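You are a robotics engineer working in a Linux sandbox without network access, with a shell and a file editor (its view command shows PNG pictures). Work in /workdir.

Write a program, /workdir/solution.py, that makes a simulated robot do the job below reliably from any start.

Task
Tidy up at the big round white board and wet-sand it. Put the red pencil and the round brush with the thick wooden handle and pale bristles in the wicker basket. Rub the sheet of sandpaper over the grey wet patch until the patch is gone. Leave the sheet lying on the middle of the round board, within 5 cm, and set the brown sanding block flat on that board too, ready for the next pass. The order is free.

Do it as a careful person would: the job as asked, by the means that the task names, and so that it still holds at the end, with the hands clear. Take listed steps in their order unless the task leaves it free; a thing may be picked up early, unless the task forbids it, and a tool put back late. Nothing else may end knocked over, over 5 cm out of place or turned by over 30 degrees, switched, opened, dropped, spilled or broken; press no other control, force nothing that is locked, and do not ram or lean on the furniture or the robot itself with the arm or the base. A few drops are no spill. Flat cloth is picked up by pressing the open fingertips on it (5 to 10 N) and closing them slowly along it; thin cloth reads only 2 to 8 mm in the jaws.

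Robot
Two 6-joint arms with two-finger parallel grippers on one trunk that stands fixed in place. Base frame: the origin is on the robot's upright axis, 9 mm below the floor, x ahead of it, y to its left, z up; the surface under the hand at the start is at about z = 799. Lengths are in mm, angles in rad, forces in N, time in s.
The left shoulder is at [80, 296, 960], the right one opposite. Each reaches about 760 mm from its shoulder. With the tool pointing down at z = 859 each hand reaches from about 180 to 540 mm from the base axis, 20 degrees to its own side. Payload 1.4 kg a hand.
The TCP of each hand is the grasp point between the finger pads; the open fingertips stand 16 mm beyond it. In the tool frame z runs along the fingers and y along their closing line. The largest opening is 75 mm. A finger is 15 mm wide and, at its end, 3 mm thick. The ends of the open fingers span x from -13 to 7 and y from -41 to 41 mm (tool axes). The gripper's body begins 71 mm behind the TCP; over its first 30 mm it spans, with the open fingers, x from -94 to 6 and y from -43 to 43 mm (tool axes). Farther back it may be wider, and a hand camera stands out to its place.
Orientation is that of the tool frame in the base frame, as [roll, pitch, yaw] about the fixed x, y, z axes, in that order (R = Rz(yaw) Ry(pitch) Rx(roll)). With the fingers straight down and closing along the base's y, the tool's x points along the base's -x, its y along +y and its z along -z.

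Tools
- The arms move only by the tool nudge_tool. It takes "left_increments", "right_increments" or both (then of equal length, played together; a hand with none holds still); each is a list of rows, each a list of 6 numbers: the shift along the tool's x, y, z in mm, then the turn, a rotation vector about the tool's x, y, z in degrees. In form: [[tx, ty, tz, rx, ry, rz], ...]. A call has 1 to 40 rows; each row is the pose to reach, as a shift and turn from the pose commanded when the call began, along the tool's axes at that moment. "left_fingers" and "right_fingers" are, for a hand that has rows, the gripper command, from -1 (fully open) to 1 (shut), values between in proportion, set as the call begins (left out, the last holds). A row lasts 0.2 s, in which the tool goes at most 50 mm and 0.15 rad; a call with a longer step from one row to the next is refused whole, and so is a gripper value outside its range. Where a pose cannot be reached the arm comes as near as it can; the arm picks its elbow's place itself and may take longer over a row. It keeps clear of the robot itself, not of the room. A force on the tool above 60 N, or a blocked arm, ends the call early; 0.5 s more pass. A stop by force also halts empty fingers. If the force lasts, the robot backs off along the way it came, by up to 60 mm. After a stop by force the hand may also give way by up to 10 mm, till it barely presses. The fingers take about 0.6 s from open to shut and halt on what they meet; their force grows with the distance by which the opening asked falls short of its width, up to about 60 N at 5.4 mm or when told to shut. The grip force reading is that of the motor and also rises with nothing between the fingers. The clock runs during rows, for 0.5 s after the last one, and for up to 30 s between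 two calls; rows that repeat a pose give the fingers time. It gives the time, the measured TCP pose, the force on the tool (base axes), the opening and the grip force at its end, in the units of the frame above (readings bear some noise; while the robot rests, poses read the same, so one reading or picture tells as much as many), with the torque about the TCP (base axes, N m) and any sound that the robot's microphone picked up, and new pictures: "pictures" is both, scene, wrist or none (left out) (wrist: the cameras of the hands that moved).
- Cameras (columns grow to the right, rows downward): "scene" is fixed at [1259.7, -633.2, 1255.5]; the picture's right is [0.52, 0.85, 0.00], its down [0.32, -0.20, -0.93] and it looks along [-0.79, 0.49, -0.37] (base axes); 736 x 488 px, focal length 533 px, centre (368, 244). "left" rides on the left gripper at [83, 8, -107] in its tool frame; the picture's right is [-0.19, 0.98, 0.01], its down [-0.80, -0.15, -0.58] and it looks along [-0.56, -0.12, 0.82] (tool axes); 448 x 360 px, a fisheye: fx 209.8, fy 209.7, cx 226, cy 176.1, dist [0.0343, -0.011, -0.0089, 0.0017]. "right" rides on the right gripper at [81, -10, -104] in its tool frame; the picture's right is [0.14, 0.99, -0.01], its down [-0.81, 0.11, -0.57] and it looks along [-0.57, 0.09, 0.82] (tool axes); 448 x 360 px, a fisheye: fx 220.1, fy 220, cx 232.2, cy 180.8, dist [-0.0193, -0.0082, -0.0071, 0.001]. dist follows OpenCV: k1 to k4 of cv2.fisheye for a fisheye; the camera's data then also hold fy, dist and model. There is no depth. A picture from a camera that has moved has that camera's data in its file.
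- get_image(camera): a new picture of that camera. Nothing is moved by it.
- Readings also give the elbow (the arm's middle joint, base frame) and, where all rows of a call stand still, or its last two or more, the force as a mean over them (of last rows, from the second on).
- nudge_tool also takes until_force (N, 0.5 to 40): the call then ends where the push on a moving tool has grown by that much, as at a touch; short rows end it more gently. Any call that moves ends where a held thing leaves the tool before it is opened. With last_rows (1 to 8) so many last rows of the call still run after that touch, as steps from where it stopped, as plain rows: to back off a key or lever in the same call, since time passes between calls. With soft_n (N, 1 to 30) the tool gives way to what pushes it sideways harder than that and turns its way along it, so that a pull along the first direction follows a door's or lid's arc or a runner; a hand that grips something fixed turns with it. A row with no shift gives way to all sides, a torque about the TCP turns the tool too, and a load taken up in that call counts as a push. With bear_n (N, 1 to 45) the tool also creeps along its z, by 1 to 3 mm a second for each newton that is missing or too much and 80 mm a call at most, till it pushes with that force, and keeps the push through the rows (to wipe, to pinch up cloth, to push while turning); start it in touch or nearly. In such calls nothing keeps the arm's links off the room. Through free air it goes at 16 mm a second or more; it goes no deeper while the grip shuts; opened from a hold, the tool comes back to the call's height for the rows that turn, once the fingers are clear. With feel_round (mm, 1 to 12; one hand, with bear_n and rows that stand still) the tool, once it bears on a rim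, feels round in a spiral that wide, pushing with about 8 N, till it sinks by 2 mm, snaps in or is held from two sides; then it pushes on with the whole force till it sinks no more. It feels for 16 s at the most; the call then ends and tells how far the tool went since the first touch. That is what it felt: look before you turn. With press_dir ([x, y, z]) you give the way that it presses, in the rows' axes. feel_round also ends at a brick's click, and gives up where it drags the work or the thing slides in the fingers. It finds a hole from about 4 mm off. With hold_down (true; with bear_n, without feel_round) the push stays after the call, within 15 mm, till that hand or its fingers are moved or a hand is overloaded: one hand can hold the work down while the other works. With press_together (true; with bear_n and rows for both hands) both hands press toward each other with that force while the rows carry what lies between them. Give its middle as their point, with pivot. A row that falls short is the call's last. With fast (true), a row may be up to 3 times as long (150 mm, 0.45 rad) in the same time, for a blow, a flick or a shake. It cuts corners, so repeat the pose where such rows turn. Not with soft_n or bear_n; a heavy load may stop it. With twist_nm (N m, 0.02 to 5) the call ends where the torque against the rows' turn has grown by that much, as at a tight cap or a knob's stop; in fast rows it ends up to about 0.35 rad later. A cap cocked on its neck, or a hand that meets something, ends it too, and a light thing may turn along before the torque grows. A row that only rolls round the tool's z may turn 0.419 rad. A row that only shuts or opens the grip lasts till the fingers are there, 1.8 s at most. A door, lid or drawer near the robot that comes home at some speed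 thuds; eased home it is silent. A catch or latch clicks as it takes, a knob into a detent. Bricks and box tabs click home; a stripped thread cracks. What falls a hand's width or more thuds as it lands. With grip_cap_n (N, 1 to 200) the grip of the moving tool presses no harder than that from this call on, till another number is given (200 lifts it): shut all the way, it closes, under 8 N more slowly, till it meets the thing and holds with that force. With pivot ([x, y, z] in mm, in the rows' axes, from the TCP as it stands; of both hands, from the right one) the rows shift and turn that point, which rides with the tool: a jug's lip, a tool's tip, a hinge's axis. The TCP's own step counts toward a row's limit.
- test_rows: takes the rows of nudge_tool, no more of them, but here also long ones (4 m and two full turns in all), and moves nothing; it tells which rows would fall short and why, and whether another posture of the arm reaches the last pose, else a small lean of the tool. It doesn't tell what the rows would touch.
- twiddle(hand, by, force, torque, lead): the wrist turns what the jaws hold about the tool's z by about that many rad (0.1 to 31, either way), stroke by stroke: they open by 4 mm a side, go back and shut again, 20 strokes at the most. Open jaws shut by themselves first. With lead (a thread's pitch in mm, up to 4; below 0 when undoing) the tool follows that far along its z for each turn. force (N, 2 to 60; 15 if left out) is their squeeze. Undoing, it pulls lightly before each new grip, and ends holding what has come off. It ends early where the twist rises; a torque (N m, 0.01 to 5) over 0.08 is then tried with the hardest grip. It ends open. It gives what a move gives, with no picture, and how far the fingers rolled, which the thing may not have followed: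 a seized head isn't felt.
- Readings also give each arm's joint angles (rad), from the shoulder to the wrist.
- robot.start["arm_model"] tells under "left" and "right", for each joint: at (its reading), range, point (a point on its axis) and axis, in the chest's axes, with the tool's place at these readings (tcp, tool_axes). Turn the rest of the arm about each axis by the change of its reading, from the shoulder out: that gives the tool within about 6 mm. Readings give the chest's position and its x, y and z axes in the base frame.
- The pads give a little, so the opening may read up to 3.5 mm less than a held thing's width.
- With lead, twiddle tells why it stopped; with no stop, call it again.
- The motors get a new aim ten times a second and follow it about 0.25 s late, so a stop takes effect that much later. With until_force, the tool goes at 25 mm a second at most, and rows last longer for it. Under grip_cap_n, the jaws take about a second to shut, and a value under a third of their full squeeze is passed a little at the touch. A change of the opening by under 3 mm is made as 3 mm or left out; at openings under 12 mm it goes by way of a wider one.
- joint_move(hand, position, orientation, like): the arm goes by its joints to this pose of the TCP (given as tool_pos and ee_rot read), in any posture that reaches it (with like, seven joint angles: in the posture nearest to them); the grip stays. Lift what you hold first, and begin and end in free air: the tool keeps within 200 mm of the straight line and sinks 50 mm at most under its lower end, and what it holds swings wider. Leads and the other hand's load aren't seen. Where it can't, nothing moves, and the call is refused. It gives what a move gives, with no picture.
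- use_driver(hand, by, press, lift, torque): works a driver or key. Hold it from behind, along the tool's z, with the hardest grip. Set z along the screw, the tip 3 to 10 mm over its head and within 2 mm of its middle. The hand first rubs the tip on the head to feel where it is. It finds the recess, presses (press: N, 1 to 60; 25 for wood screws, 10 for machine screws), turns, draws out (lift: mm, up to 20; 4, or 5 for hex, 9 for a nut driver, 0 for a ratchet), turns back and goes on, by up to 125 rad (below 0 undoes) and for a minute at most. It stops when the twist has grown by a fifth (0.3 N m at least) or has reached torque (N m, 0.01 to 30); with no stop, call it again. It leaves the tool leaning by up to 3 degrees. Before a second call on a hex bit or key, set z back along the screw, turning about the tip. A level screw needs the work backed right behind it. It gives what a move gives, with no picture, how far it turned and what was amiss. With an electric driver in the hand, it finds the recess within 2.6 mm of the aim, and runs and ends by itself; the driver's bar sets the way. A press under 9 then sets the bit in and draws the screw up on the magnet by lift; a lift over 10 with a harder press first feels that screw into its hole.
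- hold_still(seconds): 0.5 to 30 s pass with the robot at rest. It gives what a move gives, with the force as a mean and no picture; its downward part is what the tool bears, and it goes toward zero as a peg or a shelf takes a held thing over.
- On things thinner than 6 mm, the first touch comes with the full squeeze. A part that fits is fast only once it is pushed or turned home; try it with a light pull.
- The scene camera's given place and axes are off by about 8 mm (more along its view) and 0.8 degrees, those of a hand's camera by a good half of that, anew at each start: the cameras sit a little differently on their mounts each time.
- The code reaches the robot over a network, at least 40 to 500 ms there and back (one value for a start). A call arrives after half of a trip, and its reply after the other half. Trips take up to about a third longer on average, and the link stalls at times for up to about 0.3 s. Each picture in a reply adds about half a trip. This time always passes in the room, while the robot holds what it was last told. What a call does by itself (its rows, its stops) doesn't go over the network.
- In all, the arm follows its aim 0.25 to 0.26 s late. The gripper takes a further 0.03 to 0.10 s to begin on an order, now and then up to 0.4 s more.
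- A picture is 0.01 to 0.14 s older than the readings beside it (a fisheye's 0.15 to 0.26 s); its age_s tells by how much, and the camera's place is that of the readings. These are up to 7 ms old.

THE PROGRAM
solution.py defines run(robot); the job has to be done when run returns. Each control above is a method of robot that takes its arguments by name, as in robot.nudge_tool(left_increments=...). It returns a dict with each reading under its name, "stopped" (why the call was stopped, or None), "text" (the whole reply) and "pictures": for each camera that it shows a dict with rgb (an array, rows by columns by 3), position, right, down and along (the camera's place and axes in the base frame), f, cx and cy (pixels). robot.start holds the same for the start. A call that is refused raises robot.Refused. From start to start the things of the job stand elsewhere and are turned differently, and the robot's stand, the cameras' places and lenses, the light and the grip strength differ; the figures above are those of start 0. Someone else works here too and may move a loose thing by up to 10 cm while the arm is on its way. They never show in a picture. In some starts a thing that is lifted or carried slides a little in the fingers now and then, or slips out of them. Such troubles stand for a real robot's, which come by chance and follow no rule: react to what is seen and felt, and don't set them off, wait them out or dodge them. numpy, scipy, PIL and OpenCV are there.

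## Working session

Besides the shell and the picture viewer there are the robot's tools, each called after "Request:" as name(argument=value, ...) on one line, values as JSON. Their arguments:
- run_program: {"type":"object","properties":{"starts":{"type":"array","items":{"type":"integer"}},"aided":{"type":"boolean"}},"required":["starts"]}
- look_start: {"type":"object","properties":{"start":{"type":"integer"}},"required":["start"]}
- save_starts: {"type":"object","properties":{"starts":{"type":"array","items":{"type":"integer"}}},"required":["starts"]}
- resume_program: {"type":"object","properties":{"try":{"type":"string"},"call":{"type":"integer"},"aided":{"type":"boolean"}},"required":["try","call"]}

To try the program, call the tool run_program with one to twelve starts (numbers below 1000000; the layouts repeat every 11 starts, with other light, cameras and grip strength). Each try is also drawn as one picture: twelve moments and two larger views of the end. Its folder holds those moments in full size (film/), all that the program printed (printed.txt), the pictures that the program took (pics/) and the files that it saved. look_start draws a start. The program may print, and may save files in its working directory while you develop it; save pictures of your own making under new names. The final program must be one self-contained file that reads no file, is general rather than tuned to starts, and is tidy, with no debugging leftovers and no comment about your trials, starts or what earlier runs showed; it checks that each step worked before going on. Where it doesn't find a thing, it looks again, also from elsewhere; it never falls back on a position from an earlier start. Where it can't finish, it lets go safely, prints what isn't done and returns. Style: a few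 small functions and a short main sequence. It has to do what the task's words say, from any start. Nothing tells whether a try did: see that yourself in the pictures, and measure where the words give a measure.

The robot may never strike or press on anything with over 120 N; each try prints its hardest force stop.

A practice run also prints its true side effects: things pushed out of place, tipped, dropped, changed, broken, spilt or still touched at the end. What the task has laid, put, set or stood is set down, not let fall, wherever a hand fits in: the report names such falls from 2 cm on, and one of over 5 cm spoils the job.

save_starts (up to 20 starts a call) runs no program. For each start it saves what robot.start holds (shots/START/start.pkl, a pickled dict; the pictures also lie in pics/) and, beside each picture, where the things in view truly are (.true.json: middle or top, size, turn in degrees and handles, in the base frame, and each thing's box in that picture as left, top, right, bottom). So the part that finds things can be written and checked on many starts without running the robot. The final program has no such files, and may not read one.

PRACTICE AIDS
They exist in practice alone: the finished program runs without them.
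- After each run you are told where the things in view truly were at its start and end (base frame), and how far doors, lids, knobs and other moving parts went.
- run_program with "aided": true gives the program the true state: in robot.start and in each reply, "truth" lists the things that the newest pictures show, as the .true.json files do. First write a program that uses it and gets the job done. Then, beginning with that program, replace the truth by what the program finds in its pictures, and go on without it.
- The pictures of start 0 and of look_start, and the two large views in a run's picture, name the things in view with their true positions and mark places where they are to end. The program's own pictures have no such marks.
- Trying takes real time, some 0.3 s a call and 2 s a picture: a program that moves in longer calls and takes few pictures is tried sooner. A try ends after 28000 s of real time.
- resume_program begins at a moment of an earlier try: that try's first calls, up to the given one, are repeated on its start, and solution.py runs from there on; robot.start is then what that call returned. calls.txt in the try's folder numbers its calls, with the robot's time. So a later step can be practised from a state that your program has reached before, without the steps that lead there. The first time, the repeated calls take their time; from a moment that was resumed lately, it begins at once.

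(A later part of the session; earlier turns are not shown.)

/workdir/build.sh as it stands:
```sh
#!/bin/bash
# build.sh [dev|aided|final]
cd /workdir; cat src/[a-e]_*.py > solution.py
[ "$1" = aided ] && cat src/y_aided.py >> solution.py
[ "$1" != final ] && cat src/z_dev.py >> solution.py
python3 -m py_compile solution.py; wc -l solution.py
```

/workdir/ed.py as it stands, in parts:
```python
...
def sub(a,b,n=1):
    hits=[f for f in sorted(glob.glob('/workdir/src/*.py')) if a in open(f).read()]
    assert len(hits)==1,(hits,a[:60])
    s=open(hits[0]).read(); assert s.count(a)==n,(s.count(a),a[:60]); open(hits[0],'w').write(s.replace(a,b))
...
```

```bash
cd /workdir && cat src/c_find.py
```

```text
# ---------------------------------------------------------------- finding things

Spot = namedtuple("Spot", "p yaw")
Disc = namedtuple("Disc", "p radius")

# Lowest and highest hue (degrees), strength and lightness, against the board's white.
RED = [5, 0.33, -2.4], [50, 2.0, -0.45]
WOOD = [38, 0.34, -1.5], [68, 1.1, -0.42]
STEEL = [-180, 0.0, -1.2], [180, 0.24, 0.2]
BRISTLE = [56, 0.23, -1.2], [86, 0.55, -0.1]
CORK = [56, 0.35, -0.85], [74, 0.72, -0.22]
PAPER = [55, 0.18, -1.1], [85, 0.55, -0.08]
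WICKER = [25, 0.18, -2.6], [68, 1.0, -0.9]

# How each thing looks from above. level: height of its outline over the support; middle: height
# of its middle; inset: how far from the outline colours are compared; least: the poorest fit
# that counts; outline: one half of it, as runs of a colour along corners (length, width).
Look = namedtuple("Look", "level middle inset least outline")
HALF_CIRCLE = heading(np.linspace(np.pi, 0, 41))[:, :2]
LOOKS = {
    "basket": Look(86, 45, 5, 0.45, [(WICKER, BASKET_RADIUS * HALF_CIRCLE)]),
    "pencil": Look(4, 4, 4, 0.42, [(RED, [(-66, 4), (0, 4)]), (RED, [(0, 4), (66, 4)])]),
    "brush": Look(19, 19, 6, 0.42, [(WOOD, [(-89, 0), (-84, 10), (-66, 16), (-45, 16)]),
                                    (WOOD, [(-45, 16), (-12, 12), (6, 16)]),
                                    (STEEL, [(11, 19), (37, 19)]),
                                    (BRISTLE, [(44, 19), (86, 18), (89, 0)])]),
    "block": Look(30, 15, 4, 0.40, [(CORK, [(-55, 0), (-55, 31), (0, 31)]),
                                    (CORK, [(0, 31), (55, 31), (55, 0)])]),
    "sheet": Look(0, 0, 5, 0.45, [(PAPER, [(-70, 0), (-70, 57), (0, 57)]),
                                  (PAPER, [(0, 57), (70, 57), (70, 0)])]),
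}
CELL = 2.0


def top_view(bench, views, points, fill=1):
    """Redness, yellowness and lightness at a grid of points; NaN where no view shows them.
    The basket is left out, unless the grid is about it. Bright gaps under fill cells are closed."""
    total, weights, basket = 0, 0, bench.spots.get("basket")
    for view in views:
        clear, at, rays = view.clear.copy(), view.pixels(points), view.eye - points
        if basket and apart(points.mean((0, 1)), basket.p) > 1:
            foot, around = basket.p - UP * LOOKS["basket"].middle, heading(np.linspace(0, 6.3, 40))
            wall = np.vstack([foot + around * r * 1.14 + UP * (z + 8) for r, z in BASKET_WALL])
            cv2.fillConvexPoly(clear, cv2.convexHull(view.pixels(wall).astype(np.int32)), 0)
        weight = sample(clear, at) * (rays[..., 2] / np.linalg.norm(rays, axis=-1)) ** 12
        total = total + weight[..., None] * sample(view.rgb / view.white, at)
        weights = weights + weight
    mosaic = blur(total, 0.6) / (blur(weights, 0.6)[..., None] + 1e-12)
    red, green, blue = np.log(ndimage.grey_opening(mosaic, (fill, fill, 1)) + 0.02).T
    colours = np.array([red - green, (red + green) / 2 - blue, green], np.float32).T
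    return np.where(weights[..., None] > 1e-7, colours, np.float32(np.nan))


def likeness(colours, bounds):
    """From 0 to 1: how nearly the colours lie within these bounds."""
    redness, yellowness, lightness = np.moveaxis(colours, -1, 0)
    strength = np.hypot(redness, yellowness)
    shades = np.dstack([np.degrees(np.arctan2(yellowness, redness)), strength, lightness])
    amiss = (shades - np.clip(shades, *bounds)) * [1, 1, 0.5]
    amiss[..., 0] = np.radians(amiss[..., 0]) * strength
    return (1 / (1 + (amiss ** 2).sum(-1) / 0.04 ** 2)).astype(np.float32)


def probes(corners, inset):
    """Points just inside and just outside a run of an outline, as complex numbers."""
    corners, pairs = np.array(corners) @ [1, 1j], []
    for a, b in zip(corners, corners[1:]):
        count = max(round(abs(b - a) / (2 * inset)), 1)
        for share in (np.arange(count) + 0.5) / count:
            pairs.append(a + (b - a) * (share + np.array([-1j, 1j]) * inset / abs(b - a)))
    return np.array(pairs, np.complex64).T


def contrast(name, step):
    """How much a step in colour speaks for the thing's edge."""
    if name == "pencil":
        return np.maximum(step[..., 0], 0)
    return np.sqrt(step ** 2 @ np.array([1, 1, 0.25], np.float32))


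def fit(name, colours, runs, poses, unseen):
    """From 0 to 1: how well all runs show at each pose (x, y from the grid's middle, yaw).
    unseen: what a hidden part counts at each pose."""
    x, y, yaw, unseen = np.c_[poses, unseen].astype(np.float32).T[..., None]
    turned, product = np.exp(1j * yaw), 1
    for alike, pairs in runs:
        at = (pairs[:, None] * turned + (x + 1j * y)) * np.float32(1 / CELL)
        inner, outer = np.stack([at.real, at.imag], -1) + len(colours) // 2
        edge = contrast(name, sample(colours, inner) - sample(colours, outer))
        sharpness = np.where(np.isnan(edge), unseen, edge / (edge + 0.12))
        product = product * (np.fmin(sample(alike, inner), 1) * sharpness).mean(1)
    return product ** (1 / len(runs))


def search(bench, views, name, centre, reach, expected_yaw=None):
    """Where the thing lies within reach of centre, or None. Hidden parts have the benefit of the
    doubt under the basket's rim and, if the thing is expected at centre, there."""
    look, runs = LOOKS[name], []
    points = level_grid(centre, reach + 150, CELL)
    points[..., 2] = bench.support(points, name) + look.level
    colours = top_view(bench, views, points, fill=9 if name == "basket" else 1)
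    for bounds, corners in look.outline:
        alike, pairs = likeness(colours, bounds), probes(corners, look.inset)
        runs += [(alike, pairs), (alike, pairs.conj())]
    step = np.array([5, 5, np.radians(7.5)])
    places = level_grid(0 * UP, reach, step[0])
    near_colour = ndimage.maximum_filter(np.nan_to_num(runs[0][0]), 15)
    hopeful = sample(near_colour, places / CELL + len(colours) // 2) > 0.5
    places = places[hopeful & (apart(places, 0) < reach) | (apart(places, 0) < 30)]
    yaws = np.arange({"basket": 1, "brush": 48}.get(name, 24)) * step[2]
    poses = (places + yaws[:, None, None] * UP).reshape(-1, 3)
    for _ in range(5):
        stray, unseen = apart(poses, 0) / 12, np.full(len(poses), 0.15)
        if name in ITEMS and "basket" in bench.spots:
            unseen[apart(centre + poses, bench.spots["basket"].p) < 200] = 0.33
        if expected_yaw is not None:
            stray = np.hypot(apart(poses, 0), 60 * np.sin(poses[:, 2] - expected_yaw))
            unseen += (0.45 - unseen) * np.exp(-(stray / 30) ** 4)
        fits = np.concatenate([fit(name, colours, runs, poses[i:i + 4000], unseen[i:i + 4000])
                               for i in range(0, len(poses), 4000)])
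        rank = fits * (1 - 0.003 * np.clip(stray, 10, 50))
        best, step = poses[np.argsort(-rank)[:120]], step / 2
        poses = (best[:, None] + np.c_[(*choices(*[[-1, 0, 1]] * 3),)] * step).reshape(-1, 3)
    p, yaw = centre + best[0] * [1, 1, 0], best[0, 2]
    p[2] = bench.support(p, name) + look.middle
    if name == "brush":  # seen aslant, the colours on its round back seem shifted along it
        slants = [(view.eye - p) / (view.eye - p)[2] for view in views]
        p += 13 * heading(yaw) * (min(slants, key=np.linalg.norm) @ heading(yaw))
    return Spot(p, yaw) if fits.max() > look.least else None


def find_bottle(bench, views):
    """The tall blue-green bottle, which the hands have to keep clear of."""
    score = 1
    for height in (15, 115):
        points = level_grid(bench.board + UP * (height - BOARD_HEIGHT), 900, 5)
        score = score * (top_view(bench, views, points)[..., 0] < -0.25)
    score = blur(score.astype(np.float32), 4)
    return Spot(points.reshape(-1, 3)[score.argmax()], 0.0) if score.max() > 0.2 else None


def wet_marks(bench, view, points, closely):
    """At which points the view shows the board, and at which it shows it wet: darker and bluer
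    than round about or, where it looks closely, with any grey speck."""
    colours = top_view(bench, [view], points)
    shown = ~np.isnan(colours[..., 0])
    redness, yellowness, lightness = cv2.split(blur(np.nan_to_num(colours), 1.0))
    bare = shown & (redness + yellowness < 0.16) & (lightness > -0.9)
    bare = ndimage.minimum_filter(bare & (apart(points, bench.board) < BOARD_RADIUS - 10), 11)
    darker, bluer = (ndimage.black_tophat(shade, 90) for shade in (lightness, redness.clip(max=0.02)))
    pools = ndimage.binary_opening(bare & (darker > DK) & (bluer > BL), np.ones((7, 7)))
    specks = ndimage.binary_opening(bare & closely & (ndimage.black_tophat(lightness, 24) > FI))
    return shown, pools | specks


def find_patch(bench, views):
    """A disc round the largest wet mark on the board and those near it, or None if it is clean."""
    points, zone = level_grid(bench.board, BOARD_RADIUS + 40, 1), bench.wet_zone
    closely = apart(points, bench.board + zone.p) < zone.radius if zone else False
    shown, wet = np.any([wet_marks(bench, view, points, closely) for view in views], 0)
    if zone and shown[closely].mean() < 0.75:
        raise Trouble("the place of the patch is not in view")
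    blobs, count = ndimage.label(wet)
    if not count:
        return None
    middle = points[blobs == np.bincount(blobs[wet]).argmax()].mean(0)
    marks = points[wet][apart(points[wet], middle) < 40 + apart(points[wet], middle).min()]
    (x, y), radius = cv2.minEnclosingCircle(marks[:, :2].astype(np.float32))
    return Disc(np.array([x, y, bench.board[2]]), radius)
```

```bash
cd /workdir && cat src/d_plan.py
```

```text
# ---------------------------------------------------------------- planning

# way: the line along which the hand comes and goes, per mm of height; item: how the fingers take
# hold; draw: None, or the shift by which they only draw the thing along.
Grasp = namedtuple("Grasp", "cost p R pitch way item draw")
Load = namedtuple("Load", "name grasp centre")  # centre: the held thing's, in the tool frame
CRAMPED = 9  # the cost of a grasp from which on it may pay to draw the thing elsewhere first


def hand_balls(gap):
    """Balls (x, y, z, radius in the tool frame) that cover the hand but for its fingertips."""
    finger = np.array([[-3, 3, -15, 9], [-28, 2, -22, 7], [-3, 8, -35, 10], [-5, 14, -54, 14],
                       [-45, 8, -52, 13], [-82, 4, -58, 12]]) + [0, gap / 2, 0, 0]
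    half = np.r_[finger, [[-8, 29, -85, 16], [-44, 29, -85, 16], [-80, 29, -85, 16]]]
    camera_and_wrist = [[90, 0, -114, 27], [35, 0, -120, 10], [-44, 0, -125, 34], [-44, 0, -170, 58]]
    return np.r_[half, half * [1, -1, 1, 1], camera_and_wrist]


def load_balls(load):
    item = ITEMS[load.name]
    spread = np.linspace(-1, 1, 7)[:, None] * (item.length - item.width) / 2
    axis = downward(0.0, load.grasp.pitch)[0]
    return np.c_[load.centre + spread * axis, np.full(7, item.width / 2)]


def footprint(name):
    """Points over the thing's length and width, as balls of no size."""
    along, across = choices(np.linspace(-0.5, 0.5, 7), [-0.5, 0, 0.5])
    return np.c_[along * ITEMS[name].length, across * ITEMS[name].width, np.zeros((len(along), 2))]


def to_segment(points, a, b):
    share = np.clip((points - a) @ (b - a) / ((b - a) @ (b - a)), 0, 1)
    return np.linalg.norm(points - a - share[..., None] * (b - a), axis=-1)


def clearance(bench, p, R, balls, but=None):
    """For each pose, the least gap between the balls and the known things."""
    points = p[..., None, :] + balls[:, :3] @ np.swapaxes(R, -1, -2)
    height = points[..., 2] - bench.table()

    def to_cylinder(centre, radius, top):
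        return np.maximum(apart(points, centre) - radius, height - top)

    gaps = [height, to_cylinder(bench.board, BOARD_RADIUS, BOARD_HEIGHT)]
    for name, spot in bench.spots.items():
        if name == "basket":
            gaps.append(to_segment(np.stack([apart(points, spot.p), height], -1), *BASKET_WALL) - 8)
        elif name == "bottle":
            gaps.append(to_cylinder(spot.p, 45, 190))
        elif name in ITEMS and name != but:
            half = heading(spot.yaw) * (ITEMS[name].length - ITEMS[name].width) / 2
            gaps.append(to_segment(points, spot.p - half, spot.p + half) - ITEMS[name].width / 2)
    return (np.min(gaps, 0) - balls[:, 3]).min(-1)


def awkwardness(bench, arm, path, R, name, gap):
    """Cost of poses at the end of a path: lean, nearness to other things and to the joints' ends."""
    room = clearance(bench, np.array(path), R, hand_balls(gap), but=name).min(0)
    spare = leeway(arm.exact(path[-1], R))
    faults = [np.arccos(np.clip(-R[..., 2, 2], -1, 1)) / 0.35, (18 - room) / 8, (4 - room) / 2,
              (0.3 - spare) / 0.15]
    return np.where((spare > 0.08) & (room > -15), (np.maximum(faults, 0) ** 2).sum(0), np.inf)


def choices(*ranges):
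    return [values.ravel() for values in np.meshgrid(*ranges, indexing="ij")]


def plan_release(bench, arm, name, pitch, centre):
    """Cost and hand pose for setting down a thing held at this pitch, with its middle at centre
    in the tool frame: the block on a free part of the board, the others in the basket."""
    yaws = np.radians(np.arange(0, 360, 15))
    if name == "block":
        yaw, around, out = choices(yaws, yaws, [135, 150, 165])
        R = downward(yaw, pitch)
        goal = bench.board + heading(around) * out[:, None] + UP * ITEMS[name].height / 2
        room = block_room(bench, goal, yaw)
        cost = np.where(room > 5, (np.maximum(35 - room, 0) / 10) ** 2, np.inf)
    else:
        yaw, roll, short = choices(yaws, np.radians(np.arange(-40, 41, 10)), [0, 15, 30])
        R = downward(yaw, pitch, roll)
        basket = bench.spot("basket").p
        goal = basket - heading(arm.bearing(basket)) * short[:, None]
        goal[:, 2] = bench.table() + 24 + ITEMS[name].height / 2
        cost = (short / 20) ** 2
    p = goal - R @ centre
    cost = cost + awkwardness(bench, arm, [p], R, name, ITEMS[name].gap - 10)
    return cost.min(), p[cost.argmin()], R[cost.argmin()]


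def block_room(bench, goal, yaw):
    """How far the block, lying there, keeps from the board's rim, its middle and other things."""
    outline = goal[..., None, :] + footprint("block")[:, :3] @ turn("Z", -yaw)
    from_middle = apart(outline, bench.board)
    room = np.minimum(BOARD_RADIUS - from_middle, from_middle - 85)
    for name, radius in (("sheet", 90), ("patch", 120), ("pencil", 90), ("brush", 90)):
        if name in bench.spots:
            room = np.minimum(room, apart(outline, bench.spots[name].p) - radius)
    return room.min(-1)


def best_holds(bench, arm, name, item, spot, like=None):
    """The handiest holds on the thing at this spot, best first; turned nearly as like, if given."""
    flip, pitch, roll, slide = choices([0, np.pi], np.radians(np.arange(-20, 41, 5)),
                                       np.radians(np.arange(-item.roll, item.roll + 1, 5)),
                                       item.holds)
    R = downward(spot.yaw + flip, pitch, roll)
    aside = heading(spot.yaw + flip - np.pi / 2) * np.tan(roll)[:, None]
    hold, way = spot.p + heading(spot.yaw) * slide[:, None], UP + aside
    tips = np.c_[(*choices([-10, 7], np.array([-0.5, 0.5]) * np.mean(item.jaws), [16]),)]
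    lowest = (R[:, 2] @ tips.T).min(1)
    p = hold + R[..., 2] * ((item.tips - item.height / 2 - lowest) / R[:, 2, 2])[:, None]
    cost = awkwardness(bench, arm, [p + 110 * way, p + 45 * way, p], R, name, item.gap)
    cost += (slide / 22) ** 2 + (np.degrees(roll) / (item.roll + 1)) ** 2
    if item.gap > item.width:
        fingers = hold + np.multiply.outer([-1, 1], R[..., 1]) * (item.gap / 2 + 8)
        on_the_board = bench.support(fingers, name).max(0) > spot.p[2]
        cost += 12 * on_the_board + (overhang(bench, item, spot.p + 45 * aside, spot.yaw) / 6) ** 2
    if like is not None:
        cost += (Rotation.from_matrix(like.T @ R).magnitude() / 0.15).clip(0, 2) ** 2
    return [Grasp(cost[i], p[i], R[i], pitch[i], way[i], item, None) for i in np.argsort(cost)[:40]]


def overhang(bench, item, p, yaw):
    """How far the basket's rim stands out over a thing that lies there."""
    if "basket" not in bench.spots:
        return 0
    half = heading(yaw) * (item.length - item.width) / 2
    gap = to_segment((bench.spots["basket"].p - p) * [1, 1, 0], -half, half) - item.width / 2
    return np.maximum(BASKET_RADIUS - gap, 0)


def plan_draw(bench, arm, name, like):
    """Holds on the thing's back, each with a free place nearby to draw it to."""
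    item, (p, yaw) = ITEMS[name], bench.spot(name)
    on_top = item._replace(tips=item.height - 6, gap=18, jaws=18, roll=20)
    hold = best_holds(bench, arm, name, on_top, Spot(p, yaw), like)[0]
    for length, bearing in zip(*choices([40, 70], np.radians(np.arange(0, 360, 20)))):
        there = p + length * heading(bearing)
        outward = apart(there, bench.middle()) - apart(p, bench.middle())
        if clearance(bench, there, turn("Z", yaw), footprint(name), but=name) > 3:
            then = best_holds(bench, arm, name, item, Spot(there, yaw))[0]
            yield hold._replace(cost=CRAMPED + hold.cost + then.cost + outward / 40, draw=there - p)


def plan_grasp(bench, arm, name, like=None):
    """The handiest grasp from which the thing can also be set down or, where it lies cramped, a
    hold by which to draw it into the open."""
    spot, plans = bench.spot(name), []
    for hold in best_holds(bench, arm, name, ITEMS[name], spot, like):
        if all(plan.cost > hold.cost for plan in plans):
            release = plan_release(bench, arm, name, hold.pitch, (spot.p - hold.p) @ hold.R)
            plans.append(hold._replace(cost=hold.cost + release[0]))
    if all(plan.cost > CRAMPED for plan in plans):
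        plans += plan_draw(bench, arm, name, like)
    return min(plans, key=lambda plan: plan.cost)


def travel(bench, arm, p, R, gap=None, pace=35.0):
    """Go to a pose in the air, rising on the way as far as is needed to pass over things."""
    here, attitude = forward(arm.base, arm.command + arm.offset)
    tips = [[-3, side * arm.opening() / 2, 8, 10] for side in (-1, 1)]
    balls = np.r_[hand_balls(max(arm.opening(), gap or 0)), tips]
    if arm.load:
        balls = np.r_[balls, load_balls(arm.load)]
    for level in np.arange(min(here[2], p[2]), max(here[2], p[2], bench.table() + 220) + 15, 15):
        ends = [arm.joints(np.r_[at[:2], max(at[2], level)], turned)
                for at, turned in ((here, attitude), (p, R))]
        if clearance(bench, *forward(arm.base, np.linspace(*ends, 30) + arm.offset), balls).min() > 25:
            break
    arm.follow([*ends, arm.joints(p, R)], pace, gap, rest=1)
```

```bash
cd /workdir && cat src/e_steps.py; cat src/z_dev.py; cat ed.py
```

```text
# ---------------------------------------------------------------- looking round

class Bench:
    """The two arms and what is known of the things before them."""

    def __init__(self, robot):
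        self.right, self.left = self.arms = Arm(robot, "right"), Arm(robot, "left")
        self.board = self.first_board = None  # the middle of its top, now and at first
        self.wet_zone = None  # where the patch was first seen, from the board's middle
        self.spots, self.done, self.surveys, self.rubs = {}, set(), 0, 0

    def table(self):
        return self.board[2] - BOARD_HEIGHT

    def middle(self):
        """The middle of the work place, between the board and the basket."""
        return (self.board + self.spots["basket"].p) / 2 if "basket" in self.spots else self.board

    def support(self, points, name):
        """Height of what the thing would rest on at these points."""
        if name == "basket":
            return self.table()
        in_basket = "basket" in self.spots and apart(points, self.spots["basket"].p) < 100
        on_board = apart(points, self.board) < BOARD_RADIUS
        return self.table() + BOARD_HEIGHT * on_board + BASKET_FLOOR * in_basket

    def spot(self, name):
        if name not in self.spots:
            raise Trouble(f"the {name} was not found")
        return self.spots[name]

    def note(self, name, spot):
        self.spots.pop(name, None)
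        if spot:
            self.spots[name] = spot

    def tick(self, name, is_done):
        self.done = self.done | {name} if is_done else self.done - {name}


def aloft(arm, bearing, out, pitch):
    """Joint angles that hold the hand high over everything on the table."""
    p = arm.base * [1, 1, 0] + heading(bearing) * out + UP * (TABLE_GUESS + 250)
    return arm.joints(p, downward(bearing, pitch))


def rise(arm, height=TABLE_GUESS + 230):
    """Lift the hand straight up, drawing it in where the arm is too short for that."""
    p, R = forward(arm.base, arm.command + arm.offset)
    if p[2] < height:
        inward = -heading(arm.bearing(p)) * (apart(p, arm.base) > 480) * 0.5
        lifts = np.linspace(0, height - p[2], 7)[1:]
        arm.follow([arm.joints(p + UP * lift + inward * max(lift - 60, 0), R) for lift in lifts])


def park(arm):
    resting = aloft(arm, np.sign(arm.base[1]) * 0.5, 260, 0.2)
    if abs(arm.command - resting).max() > 0.2:
        rise(arm)
        arm.follow([resting])


def sweep(arm, count):
    """Pictures from high up of all that the arm can reach; from other places for each count."""
    stops = [(42, 370, 18), (15, 280, 10)]
    if arm.side == "right":
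        stops = [(-50, 330, 14), (-15, 300, 10), (15, 250, 5), (25, 420, 24), (55, 280, 10)]
    change = [(0, 0, 0), (-14, 60, 8), (7, -30, -4)][count % 3]
    for inward, out, pitch in np.add(stops, change):
        bearing = -np.sign(arm.base[1]) * np.radians(inward)
        arm.follow([aloft(arm, bearing, out, np.radians(pitch))], gap=75)
        yield arm.snap()


def survey(bench):
    """Look over the table, calibrate both arms on the board and take stock of the things."""
    views = {}
    for arm, other in ((bench.left, bench.right), (bench.right, bench.left)):
        park(other)
        rise(arm)
        views[arm] = list(sweep(arm, bench.surveys))
        error = lens_error(views[arm])
        arm.lens_shift = arm.lens_shift + error
        for view in views[arm]:
            view.shift_lens(error)
    bench.surveys += 1
    bench.board = find_board(views[bench.right])
    for arm in bench.arms:
        arm.offset = arm.usual_offset = fit_rim(views[arm], bench.board, np.zeros(6),
                                                (0.04, 10, 0.1), (30, 20, 12, 8, 5))[0]
        for view in views[arm]:
            view.white = arm.white = board_white(view, bench.board, arm.white)
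    if bench.first_board is None:
        bench.first_board = bench.board
    take_stock(bench, views[bench.right] + views[bench.left])
    check_patch(bench, views[bench.right])


def take_stock(bench, views):
    """Find all things anew and see which chores are done."""
    bench.spots = {}
    bench.note("basket", search(bench, views, "basket", bench.board, 700))
    for name in ("sheet", *ITEMS):
        if name in STOWED and (name in bench.done or in_basket(bench, views, name)):
            bench.done.add(name)
        else:
            bench.note(name, search(bench, views, name, bench.middle(), 520))
    bench.note("bottle", find_bottle(bench, views))
    check_board(bench)


def in_basket(bench, views, name):
    return "basket" in bench.spots and bool(search(bench, views, name, bench.spots["basket"].p, 70))


def check_board(bench):
    sheet, block = bench.spots.get("sheet"), bench.spots.get("block")
    bench.tick("sheet", sheet and apart(sheet.p, bench.board) < 25)
    bench.tick("block", block and block_room(bench, block.p, block.yaw) > -5)


def check_patch(bench, views):
    """Note what is left of the patch. It counts as gone only if it was seen before."""
    patch = find_patch(bench, views)
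    if patch and patch.radius > 12 and not bench.wet_zone:
        bench.wet_zone = Disc(patch.p - bench.board, patch.radius + 12)
    bench.note("patch", bench.wet_zone and patch)
    bench.tick("patch", bench.wet_zone and not patch)


def look(bench, arm, board_may_slide=False):
    """A new picture, placed by the board's rim."""
    view = arm.snap()
    if board_may_slide:
        arm.offset, bench.board = fit_rim([view], bench.board, arm.usual_offset,
                                          (0.01, 3, [15, 15, 0.01]), (40, 24, 12, 6, 4))
    else:
        arm.offset, _ = fit_rim([view], bench.board, arm.usual_offset, (0.01, 3, 0.1), (12, 6, 4))
    view.white = arm.white = board_white(view, bench.board, arm.white)
    return view


def refind(bench, view, name):
    """Find the thing again near where it was. Tells how far it is from there."""
    before = bench.spot(name)
    bench.note(name, search(bench, [view], name, before.p, 140, before.yaw))
    return apart(before.p, bench.spot(name).p)


def look_down_on(bench, arm, p):
    """A picture of this place on the board from two hands' widths above it."""
    bearing = arm.bearing(p)
    out = np.clip(apart(p, arm.base) - 100, 200, 430)
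    over = np.r_[(arm.base + heading(bearing) * out)[:2], bench.board[2] + 150]
    travel(bench, arm, over, downward(bearing, 0.25))
    return look(bench, arm, board_may_slide=True)


# ---------------------------------------------------------------- carrying

def holding(arm):
    narrowest, widest = ITEMS[arm.load.name].jaws
    return narrowest < arm.opening() < widest


def home_in(bench, arm, name):
    """Come down over the thing, looking and planning anew, till it lies where the hand aims."""
    grasp, near = plan_grasp(bench, arm, name), False
    for _ in range(8):
        cost, p, R, _, way, item, _ = grasp
        if not np.isfinite(cost):
            raise Trouble(f"no way to grasp the {name}")
        if near:
            arm.follow([arm.joints(p + way * (item.height - item.tips + 22), R)], 15, item.gap)
        else:
            travel(bench, arm, p + way * 70 - R[:, 2] * 60, R, gap=ITEMS[name].gap)
        refind(bench, look(bench, arm), name)
        grasp = plan_grasp(bench, arm, name, like=R)
        along, across, _ = abs((grasp.p - p) @ R)
        turned = Rotation.from_matrix(R.T @ grasp.R).magnitude()
        same_hold = grasp.item == item and np.isfinite(grasp.cost)
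        if near and same_hold and along < 45 and across < 12 and turned < 0.2:
            return grasp
        near = along < 60 and across < 30 and turned < 0.4
    raise Trouble(f"could not line up with the {name}")


def draw_out(bench, arm, name, hold):
    """Set the fingertips on the thing's back and draw it along."""
    arm.settle(hold.p + hold.way * 22, hold.R, 3)
    if arm.sink(hold.p - hold.way * 15, hold.R, hold.way, give=3) > 35:
        raise Trouble(f"the fingers did not get on the {name}")
    drag(arm, [arm.pose()[0] + hold.draw], 3.0, hold.R)
    arm.follow([arm.joints(arm.pose()[0] + hold.way * 60, hold.R)], pace=12)
    p, yaw = bench.spot(name)
    bench.note(name, Spot(p + hold.draw, yaw))


def pick(bench, arm, name, grasp):
    _, p, R, _, way, item, _ = grasp
    lower_tip = abs(R[2, 1]) * (item.gap - np.mean(item.jaws)) / 2
    above = item.height - item.tips + lower_tip + 12
    arm.settle(p + way * above, R, (item.gap - item.width) / 6)
    below = 0 if item.tips else 20
    if arm.sink(p - way * below, R, way) - below > 23 - item.tips + lower_tip:
        raise Trouble(f"the fingers did not get down beside the {name}")
    arm.grip(0)
    here, attitude = arm.pose()
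    arm.load = Load(name, grasp, (bench.spots.pop(name).p - here) @ attitude * [1, 0, 1])
    if not holding(arm):
        let_go(arm)
        raise Trouble(f"the fingers missed the {name}")
    arm.follow([arm.joints(p + way * 45, R)], pace=12)
    if not holding(arm):
        raise Trouble(f"the {name} did not come up with the fingers")


def fetch(bench, arm, name):
    """Pick the thing up, after drawing it into the open if need be."""
    for _ in range(3):
        grasp = home_in(bench, arm, name)
        if grasp.draw is None:
            return pick(bench, arm, name, grasp)
        draw_out(bench, arm, name, grasp)
    raise Trouble(f"the {name} still lies cramped")


def deliver(bench, arm):
    """Carry the load over its place, look whether that is still the place, and set it down."""
    name, grasp, centre = arm.load
    guide, height = ("basket", 105) if name in STOWED else ("sheet", 50)
    moved = np.inf
    for _ in range(5):
        cost, p, R = plan_release(bench, arm, name, grasp.pitch, centre)
        if not np.isfinite(cost):
            break
        if moved < 20:
            return set_down(arm, p, R, height)
        travel(bench, arm, p + UP * height, R, pace=25)
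        moved = refind(bench, look(bench, arm), guide) if guide in bench.spots else 0
    raise Trouble(f"no place to set the {name} down")


def set_down(arm, p, R, height):
    """Lower the load from this height over p till it rests, and let go. Tells where it lies."""
    arm.follow([arm.joints(p + UP * lift, R) for lift in (height, 45, 25)], pace=12)
    arm.sink(p - UP * 35, R, give=7)
    if not holding(arm):
        raise Trouble(f"the {arm.load.name} slipped out of the fingers")
    spot = Spot(p + R @ arm.load.centre, np.arctan2(-R[0, 1], R[1, 1]))
    let_go(arm)
    return spot


def let_go(arm):
    arm.follow([arm.pushing(arm.read(), -UP)], pace=10)
    arm.grip(arm.opening() + 16)
    arm.load = None
    p, R = forward(arm.base, arm.command + arm.offset)
    arm.follow([arm.joints(p + UP * 40, R)], pace=10)
    rise(arm, p[2] + 120)


def clear_hands(bench):
    """Put back what is still held, and lift both hands."""
    for arm in bench.arms:
        if arm.load and holding(arm):
            grasp = arm.load.grasp
            travel(bench, arm, grasp.p + UP * 50, grasp.R, pace=25)
            set_down(arm, grasp.p, grasp.R, 50)
        arm.load = None
        rise(arm)


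def carry(bench, name):
    """Bring a thing to its place with the handier arm, and see that it lies there."""
    arm, other = sorted(bench.arms, key=lambda arm: plan_grasp(bench, arm, name).cost
                        + 3 * (arm is bench.left))
    park(other)
    fetch(bench, arm, name)
    spot = deliver(bench, arm)
    if name in STOWED:
        bench.tick(name, in_basket(bench, [look(bench, arm)], name))
    else:
        bench.note(name, spot)
        refind(bench, look(bench, arm), name)
        check_board(bench)


# ---------------------------------------------------------------- sanding

LEAN = 0.22  # of the fingers, so that one edge of their tips bites on the sheet
FRICTION = 0.7  # of the sheet on the board
MOST_RUBS = 4  # more might wear through the paint


def press_on_sheet(bench, arm):
    """Set the shut fingertips on the middle of the sheet."""
    height = 130
    for _ in range(6):
        p = bench.spot("sheet").p
        R = forward(arm.base, arm.joints(p, downward(arm.bearing(p), LEAN), 0.15) + arm.offset)[1]
        if height < 0:
            arm.settle(p + UP * 32, R, 5)
            if arm.sink(p - UP * 10, R) > 45:
                break
            return
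        travel(bench, arm, p + UP * height, R, gap=0)
        if refind(bench, look(bench, arm), "sheet") < 20:
            height -= 80
    raise Trouble("the fingers did not get on the sheet")


def drag(arm, corners, press, R=None):
    """Slide the pressed fingertips along these corners, making up for the joints' give."""
    def pressing(p, way):
        q = arm.joints(p, downward(arm.bearing(p), LEAN), 0.12) if R is None else arm.joints(p, R)
        return arm.pushing(q, press * (FRICTION * way - UP))

    at, path = arm.pose()[0], []
    for corner in corners:
        to = np.r_[corner[:2], at[2]]
        way = (to - at) / max(apart(to, at), 1)
        path += [pressing(p, way) for p in np.linspace(at, to, int(apart(to, at) / 15) + 2)]
        at = to
    arm.follow(path + [pressing(at, 0)], pace=18)


def slide_sheet(bench, arm, legs):
    """Drag the sheet along these legs, each a list of corners, and look after each. Fingers that
    have slid on the sheet are set on it anew; if the board has come along, they press less."""
    board, centred = bench.board, False
    for corners in legs:
        if not centred:
            rise(arm, bench.board[2] + 70)
            press_on_sheet(bench, arm)
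        press = np.interp(apart(bench.board, bench.first_board), [10, 28], [4.0, 2.5])
        drag(arm, corners + bench.board - board, press)
        view, yaw = look(bench, arm, board_may_slide=True), bench.spot("sheet").yaw
        under_fingers = np.r_[view.p[:2], bench.board[2]]
        sheet = search(bench, [view], "sheet", under_fingers, 140, yaw)
        centred = sheet and apart(sheet.p, under_fingers) < 20
        bench.note("sheet", sheet or Spot(under_fingers, yaw))
    rise(arm, bench.board[2] + 70)


def straight(start, end):
    """Short legs from start to end."""
    return list(np.linspace(start, end, int(apart(start, end) / 55) + 2)[1:, None])


def strokes(patch, yaw):
    """Legs of close back-and-forth strokes over the patch, across yaw and then along it."""
    radius, corners = max(patch.radius + 8, 22), []
    for i, across in enumerate(np.arange(4 - radius, radius, 8)):
        half = np.sqrt(radius ** 2 - across ** 2) * (-1) ** i
        corners += [[-half, across, 0], [half, across, 0]]
    corners = patch.p + np.concatenate(corners @ turn("Z", [-yaw - np.pi / 2, -yaw]))
    return np.split(corners, range(8, len(corners), 8))


def work_sheet(bench, name):
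    """Rub the sheet over what is left of the patch, if that is the chore, and leave it on the
    board's middle; again and again till the chore is seen to be done."""
    arm = bench.right
    park(bench.left)
    for _ in range(3):
        at, legs = bench.spot("sheet").p, []
        if name == "patch":
            patch, bench.rubs = bench.spot("patch"), bench.rubs + 1
            if bench.rubs > MOST_RUBS:
                raise Trouble("the patch does not come off")
            at, legs = patch.p, straight(at, patch.p) + strokes(patch, arm.bearing(patch.p))
        slide_sheet(bench, arm, legs + straight(at, bench.board))
        view = look_down_on(bench, arm, bench.board + (bench.wet_zone.p / 2 if bench.wet_zone else 0))
        refind(bench, view, "sheet")
        check_board(bench)
        check_patch(bench, [view])
        if name in bench.done:
            return


# ---------------------------------------------------------------- the job

CHORES = {
    "pencil": (carry, "put the pencil in the basket"),
    "brush": (carry, "put the round brush in the basket"),
    "patch": (work_sheet, "sand the wet patch away"),
    "sheet": (work_sheet, "leave the sheet on the middle of the board"),
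    "block": (carry, "set the sanding block on the board"),
}


def do_chores(bench, tries):
    """Do the open chores that are still worth a try. Tells whether there were any."""
    before = sum(tries.values())
    for name, (chore, wording) in CHORES.items():
        if name not in bench.done and tries[name] < 4:
            tries[name] += 1
            bench.spot(name)
            chore(bench, name)
            if name not in bench.done:
                raise Trouble(f"not seen to be done: {wording}")
    return sum(tries.values()) > before


def run(robot):
    bench, tries = Bench(robot), dict.fromkeys(CHORES, 0)
    for _ in range(16):
        try:
            clear_hands(bench)
            survey(bench)
            if not do_chores(bench, tries):
                break
        except Trouble as trouble:
            print("Looking again:", trouble)
    else:
        with suppress(Trouble):
            clear_hands(bench)
    for name, (_, wording) in CHORES.items():
        print("Done:" if name in bench.done else "NOT done:", wording)


# ======== development hooks
import pickle, sys, time, traceback
np.set_printoptions(precision=1, suppress=True, linewidth=200)
_OUT = open('out.txt', 'w'); _LOG = []; _TR = {}; _B = []
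def say(*a): print(*a, file=_OUT, flush=True)
def _who(n=2): return '/'.join(f.name for f in traceback.extract_stack()[:-n] if f.filename.endswith('solution.py') and f.name[0] != '_' and f.name not in ('run', 'follow', '<lambda>'))
_send = Arm.send
def _send2(s, rows, gap=None, **o):
    try: _send(s, rows, gap, **o)
    finally:
        r = s.reply
        for t in r.get('truth', []) or []: _TR[t['name']] = dict(t, t=r['t'])
        p, R = forward(s.base, s.read()); c, C = forward(s.base, rows[-1])
        extra = [x for x in r['text'].split('\n') if not x.startswith(('left_', 'right_', 'chest', 't:')) and 'allow a turn' not in x and 'pic' not in x]
        say(' ', s.side[0], _who(), 't%.0f' % r['t'], s.pose()[0], 'e', p - c, 'F', r[s.side + '_contact_force'], 'w', s.opening(), extra or '')
Arm.send = _send2
_snap = Arm.snap
def _snap2(s):
    v = _snap(s); v.n = len(_LOG)
    _LOG.append(dict(reply=s.reply, side=s.side, tag=_who(), TR=dict(_TR), view=v, usual=s.usual_offset, spots={k: tuple(x) for k, x in _B[0].spots.items()}))
    return v
Arm.snap = _snap2
_init = Bench.__init__
def _init2(s, robot):
    _init(s, robot); _B.append(s)
    for t in robot.start.get('truth', []) or []: _TR[t['name']] = dict(t, t=0)
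Bench.__init__ = _init2
def _wrap(name, show):
    f = globals()[name]
    def _g(*a, **k):
        try: r = f(*a, **k)
        except Trouble as e:
            say('#', name, 'TROUBLE', e); raise
        say('#', name, show(r, *a)); return r
    globals()[name] = _g
_wrap('fit_rim', lambda r, v, b, o, *a: f'v{v[0].n} {np.degrees(r[0])} {r[1]} shift {v[0].p - forward(v[0].base, v[0].q + o)[0]}')
_fit = fit; _FM = [0]
def fit(*a):
    r = _fit(*a); _FM[0] = r.max(); return r
_wrap('search', lambda r, b, v, n, c, reach, *a: f'{n} v{v[0].n} reach {reach} fit {_FM[0]:.2f} ' + (f'{r.p} {np.degrees(r.yaw):.0f} from centre {(r.p - c)[:2]}' if r else 'NONE'))
_wrap('find_patch', lambda r, *a: r)
_wrap('find_bottle', lambda r, *a: r)
_bw = board_white
def board_white(v, b, o):
    v.board = b; return _bw(v, b, o)
_wrap('lens_error', lambda r, *a: r)
_wrap('find_board', lambda r, *a: r)
_wrap('home_in', lambda r, b, a, n: f'{n} {a.side} cost {r.cost:.1f} {r.p} zaxis {r.R[:, 2] * 57} pitch {r.pitch * 57.3:.0f} draw {r.draw}')
_run = run
def run(robot):
    t0 = time.process_time()
    try: _run(robot)
    except Exception as e: say(traceback.format_exc()); print('CRASH', repr(e))
    finally:
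        for l in _LOG:
            v = l.pop('view'); l['pose'] = (v.p, v.R, v.lens); l['board'] = getattr(v, 'board', _B[0].board)
        say('# cpu', time.process_time() - t0)
        pickle.dump(dict(start={k: v for k, v in robot.start.items() if k != 'pictures'}, views=_LOG), open('log.pkl', 'wb'))
import glob
def sub(a,b,n=1):
    hits=[f for f in sorted(glob.glob('/workdir/src/*.py')) if a in open(f).read()]
    assert len(hits)==1,(hits,a[:60])
    s=open(hits[0]).read(); assert s.count(a)==n,(s.count(a),a[:60]); open(hits[0],'w').write(s.replace(a,b))
def between(a,b,new):
    hits=[f for f in sorted(glob.glob('/workdir/src/[a-e]*.py')) if a in open(f).read()]
    assert len(hits)==1,(hits,a)
    s=open(hits[0]).read(); i=s.index(a); j=s.index(b,i+len(a)) if b else len(s); open(hits[0],'w').write(s[:i]+new+s[j:])
```

```bash
cd /workdir && python3 - <<'E'
from ed import *
sub('''    darker, bluer = (ndimage.black_tophat(shade, 90) for shade in (lightness, redness.clip(max=0.02)))
    pools = ndimage.binary_opening(bare & (darker > DK) & (bluer > BL), np.ones((7, 7)))
    specks = ndimage.binary_opening(bare & closely & (ndimage.black_tophat(lightness, 24) > FI))
''','''    darker = ndimage.black_tophat(lightness, 90) > 0.15
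    bluer = ndimage.black_tophat(redness.clip(max=0.02), 90) > 0.05
    pools = ndimage.binary_opening(bare & darker & bluer, np.ones((7, 7)))
    specks = ndimage.binary_opening(bare & closely & (ndimage.black_tophat(lightness, 24) > 0.07))
''')
E
cat t18.py; cat fin.py; cat t30.py; ls runs | tail -30; ls runs/020_start101
```

```text
__name__='x'; exec(open('t10.py').read())
def benches():
    for board,spots,off,start in pickle.load(open('my/benches.pkl','rb')):
        rb=Rb(); rb.start=start; b=Bench(rb); b.board=board; b.right.offset=off; b.spots={n:(Disc if n=='patch' else Spot)(*s) for n,s in spots.items()}; yield b
rng=np.random.default_rng(0); A={n:[] for n in ITEMS}
for b in benches():
    S=dict(b.spots)
    for name in ITEMS:
        for i in range(int(sys.argv[1])):
            b.spots=dict(S)
            if name!='pencil': b.spots.pop('pencil')
            if name=='block': b.spots.pop('brush'); b.spots.pop('patch'); b.spots['sheet']=Spot(b.board,0)
            if i: b.spots[name]=moved(b,name,rng)
            t=time.time(); G=[plan_grasp(b,a,name) for a in b.arms]; j=int(G[1].cost+3<G[0].cost); g=G[j]; t=time.time()-t; s=b.spots[name]
            g0=best_holds(b,b.arms[j],name,ITEMS[name],s)[0]
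            room=lambda g:min(clearance(b,g.p+g.way*h,g.R,hand_balls(g.item.gap),but=name) for h in (0,20,45,70,110))
            A[name].append((i,j,g0.cost,room(g0),g.cost,room(g),np.degrees(np.arctan(apart(g.way,0))),np.degrees(g.pitch),*(g.draw[:2] if g.draw is not None else (0,0)),apart(s.p,b.spots['basket'].p),apart(s.p,b.spots['bottle'].p),apart(s.p,b.board),*s.p[:2],t))
print('i arm cost0 room0 cost room roll pitch draw_x draw_y d_basket d_bottle d_board x y t')
for n,a in A.items():
    a=np.array(a); print(n,'unmoved'); print(a[a[:,0]==0]); m=a[a[:,0]>0]; k=(abs(m[:,8:10]).sum(1)>0)|(m[:,4]>11); print('moved',len(m),k.sum()); print(m[k].round())
exec(open('dev.py').read())
# final state of each try: board and basket from the last survey, patch zone from the last close view
ims=[]
for d in sorted(sum([glob.glob('runs/%03d_start*'%int(a)) for a in sys.argv[1:]],[])):
    k=d[5:8]+'_'+d.split('start')[1]; V=loadrun(k); b=benchof(V[-1]); row=[]
    def tv(vs,c,half,n=210):
        c=np.nan_to_num(top_view(b,vs,level_grid(c,half,half/(n/2))),nan=-9); g=c[...,2]; r=g+c[...,0]
        return cv2.resize((np.exp(np.dstack([(r+g)/2-c[...,1],g,r]))*230).clip(0,255).astype('uint8').transpose(1,0,2)[::-1,::-1],(n,n))
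    P=[v.l['spots']['patch'][0]-v.l['board'] for v in V if 'patch' in v.l['spots']][0]
    row=[tv(V[-5:],b.board,250),tv(V[-5:],b.board+P,60),tv(V[-2:],np.r_[V[-1].l['spots']['basket'][0][:2],b.table()+25],160)]
    im=np.hstack(row); cv2.putText(im,k,(213,14),0,.5,(0,120,0),1); ims.append(im)
cv2.imwrite('my/a.png',mont(ims,2))
exec(open('dev.py').read())
from multiprocessing import Pool
def one(k):
    global DK,BL,FI
    V=loadrun(k); out=[]
    for f in (0.75,1,1.3):
        DK,BL,FI=0.14*f,0.045*f,0.07*f; i=0; zone=None; s=''
        while i<len(V):
            if 'look_down_on' in V[i].tag: vs=[V[i]]; n=i; i+=1
            elif 'survey' not in V[i].tag: i+=1; continue
            else: vs=V[i+2:i+7]; n=i; i+=7
            if (k,n)==('020_111',46): continue
            b=benchof(vs[0]); b.wet_zone=zone; rubbed=any('slide_sheet' in v.tag for v in V[:n])
            if n and not rubbed and k!='011_31': continue
            p=find_patch(b,vs)
            if p and not zone: zone=Disc(p.p-b.board,p.radius+12)
            s+=' '+'sd'[len(vs)==1]+('(%d,%d r%d)'%(*(p.p-b.board)[:2],p.radius) if p else '-')
        out.append('%-34s'%s)
    return k+' |'.join(out)
K=[d[5:8]+'_'+d.split('start')[1] for r in (10,11,18,20) for d in sorted(glob.glob('runs/%03d_start*'%int(r)))]
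print('\n'.join(Pool(2).map(one,K,1)))
013_start24
013_start31
014_start22
014_start31
015_start22
016_start22
016_start24
016_start31
017_start22
017_start24
017_start31
018_start100
018_start101
018_start102
018_start103
018_start104
018_start105
018_start106
018_start22
019_start106
020_start101
020_start103
020_start104
020_start105
020_start107
020_start108
020_start109
020_start110
020_start111
020_start112
calls.txt
film
film.png
log.pkl
out.txt
pics
printed.txt
solution.py
```

```bash
cd /workdir && sed -i "s/V\[-1\].l\['spots'\]\['basket'\]\[0\]/[v.l['spots']['basket'][0] for v in V if 'basket' in v.l['spots']][-1]/" fin.py && bash build.sh dev && python3 fin.py 20 && grep -n "set_down\|let_go" runs/020_start101/out.txt | cut -c1-190 | head -70
```

```text
1196 solution.py
55:  r do_chores/carry/deliver/set_down t65 [415.4 151.1 870.6] e [-0.9  1.8  6. ] F [3.1, 4.6, 1.6] w 6.4 
56:  r do_chores/carry/deliver/set_down/sink t66 [416.3 150.7 866.3] e [-0.4  2.1  6.7] F [-0.3, 1.0, 2.1] w 6.4 
57:  r do_chores/carry/deliver/set_down/sink t67 [416.9 148.9 861.1] e [0.1 0.8 6.5] F [-0.2, 0.3, 1.5] w 6.4 
58:  r do_chores/carry/deliver/set_down/sink t68 [417.1 149.8 858.2] e [0.4 1.5 8.6] F [2.8, 3.0, 1.5] w 6.4 
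59:  r do_chores/carry/deliver/set_down/sink t69 [416.8 150.2 854. ] e [0.5 2.  9.3] F [1.3, 0.2, 2.1] w 6.4 
60:  r do_chores/carry/deliver/set_down/sink t70 [417.1 150.  850.2] e [ 0.9  2.2 10.4] F [1.8, 1.4, 2.6] w 6.4 
61:  r do_chores/carry/deliver/set_down/sink t71 [417.6 150.8 847.6] e [ 1.7  3.3 12.8] F [-1.9, -2.7, 2.0] w 6.4 
62:  r do_chores/carry/deliver/set_down/sink t72 [419.  152.1 847.3] e [ 3.2  4.7 17.4] F [1.6, 3.3, 3.9] w 6.4 
63:  r do_chores/carry/deliver/set_down/let_go t73 [418.1 152.9 847.8] e [1.7 3.4 6.1] F [-0.7, -1.6, 1.1] w 6.4 
64:  r do_chores/carry/deliver/set_down/let_go/grip t74 [418.6 152.4 847.6] e [2.2 2.9 5.9] F [1.0, 2.7, 0.7] w 22.4 
65:  r do_chores/carry/deliver/set_down/let_go t76 [415.5 147.1 870.6] e [ -1.1  -2.7 -10.7] F [-1.5, -1.8, -2.3] w 22.4 
66:  r do_chores/carry/deliver/set_down/let_go/rise t78 [412.2 141.9 950.3] e [  1.8   0.  -11. ] F [7.2, 11.1, 2.3] w 22.4 
101:  l do_chores/carry/deliver/set_down t120 [391.2 174.1 870.4] e [ 1.3 -1.   2.1] F [0.5, -0.6, 0.4] w 25.2 
102:  l do_chores/carry/deliver/set_down/sink t121 [390.5 174.9 865.7] e [ 1.  -0.6  2.3] F [-0.7, -0.6, 1.1] w 25.2 
103:  l do_chores/carry/deliver/set_down/sink t122 [390.  174.9 860.2] e [ 0.7 -0.7  1.8] F [0.0, -0.8, 0.7] w 25.2 
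104:  l do_chores/carry/deliver/set_down/sink t122 [389.6 174.7 855.4] e [ 0.3 -1.   2. ] F [0.2, 0.2, 0.9] w 25.2 
105:  l do_chores/carry/deliver/set_down/sink t123 [390.6 175.5 850.9] e [ 1.2 -0.3  2.5] F [-3.4, 1.6, 0.7] w 25.2 
106:  l do_chores/carry/deliver/set_down/sink t124 [391.  175.1 848.8] e [ 1.9 -0.6  5.3] F [0.4, -0.7, 3.8] w 25.2 
107:  l do_chores/carry/deliver/set_down/sink t125 [391.2 175.1 848.5] e [ 2.4 -0.6  9.9] F [2.3, -1.4, 5.9] w 25.2 
108:  l do_chores/carry/deliver/set_down/sink t126 [391.2 174.8 848.1] e [ 2.5 -0.9 14.4] F [3.6, -2.0, 8.7] w 25.2 
109:  l do_chores/carry/deliver/set_down/sink t127 [389.2 174.1 844.1] e [ 0.4 -1.5 15.3] F [2.4, -1.0, 8.4] w 25.2 
110:  l do_chores/carry/deliver/set_down/sink t128 [390.8 173.1 841.7] e [ 1.7 -2.9 17.9] F [-0.3, 0.1, 8.5] w 25.2 
111:  l do_chores/carry/deliver/set_down/sink t129 [392.8 172.6 840.5] e [ 3.7 -3.5 21.7] F [-1.8, -1.2, 10.4] w 25.2 
112:  l do_chores/carry/deliver/set_down/sink t130 [393.4 171.4 840. ] e [ 4.2 -4.7 26.1] F [0.5, -1.7, 12.3] w 25.2 
113:  l do_chores/carry/deliver/set_down/let_go t131 [393.5 169.3 841.6] e [ 0.7 -2.6  3.6] F [-1.0, 0.8, 0.1] w 25.2 
114:  l do_chores/carry/deliver/set_down/let_go/grip t133 [393.6 168.9 841.6] e [ 0.8 -3.   3.6] F [-1.3, 0.2, 1.2] w 41.2 
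115:  l do_chores/carry/deliver/set_down/let_go t134 [390.4 171.3 871.9] e [-2.5 -0.5 -6.1] F [-1.2, 0.4, -1.9] w 41.2 
116:  l do_chores/carry/deliver/set_down/let_go/rise t136 [390.3 171.4 951.4] e [-2.6 -0.4 -6.7] F [0.8, 0.3, -1.4] w 41.2 
212:  r do_chores/carry/deliver/set_down t256 [ 426.2 -389.8  868.5] e [-1.4 -1.8  0.4] F [1.2, -1.4, 1.1] w 61.2 
213:  r do_chores/carry/deliver/set_down/sink t256 [ 427.1 -388.1  866.2] e [-1.  -1.   2.9] F [0.6, -0.6, 0.9] w 61.2 
214:  r do_chores/carry/deliver/set_down/sink t257 [ 427.8 -388.   863.3] e [-0.5 -0.9  5. ] F [0.8, 0.0, 1.3] w 61.2 
215:  r do_chores/carry/deliver/set_down/sink t258 [ 427.2 -387.8  856.9] e [-1.1 -0.8  3.6] F [-1.0, -1.2, 1.5] w 61.2 
216:  r do_chores/carry/deliver/set_down/sink t259 [ 428. -388.  851.] e [-0.4 -1.   2.7] F [-0.5, 0.2, 1.2] w 61.2 
217:  r do_chores/carry/deliver/set_down/sink t260 [ 428.5 -388.2  846.6] e [ 0.3 -1.2  3.3] F [-1.6, 0.2, 2.3] w 61.2 
218:  r do_chores/carry/deliver/set_down/sink t261 [ 429.  -388.3  843.8] e [ 1.1 -1.4  5.5] F [-0.1, -0.3, 3.3] w 61.2 
219:  r do_chores/carry/deliver/set_down/sink t262 [ 429.  -388.3  843.7] e [ 1.8 -1.6 10.3] F [4.2, -2.9, 6.9] w 61.2 
220:  r do_chores/carry/deliver/set_down/sink t262 [ 428.9 -388.2  843.6] e [ 1.7 -1.5 15.2] F [5.4, -2.9, 9.3] w 61.2 
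221:  r do_chores/carry/deliver/set_down/let_go t263 [ 428.7 -388.8  844. ] e [ 0.3 -0.3  2.6] F [0.8, -0.8, 1.3] w 61.2 
222:  r do_chores/carry/deliver/set_down/let_go/grip t265 [ 429.6 -389.3  843.8] e [ 1.1 -0.8  2.3] F [0.0, -0.9, 1.6] w 75.0 
223:  r do_chores/carry/deliver/set_down/let_go t267 [ 425.5 -387.3  873. ] e [-3.1  1.3 -8.1] F [-0.9, -0.6, -2.5] w 75.0 
224:  r do_chores/carry/deliver/set_down/let_go/rise t269 [ 427.8 -388.1  953.8] e [-0.8  0.5 -7.4] F [-3.2, 0.8, -2.8] w 75.0 
```

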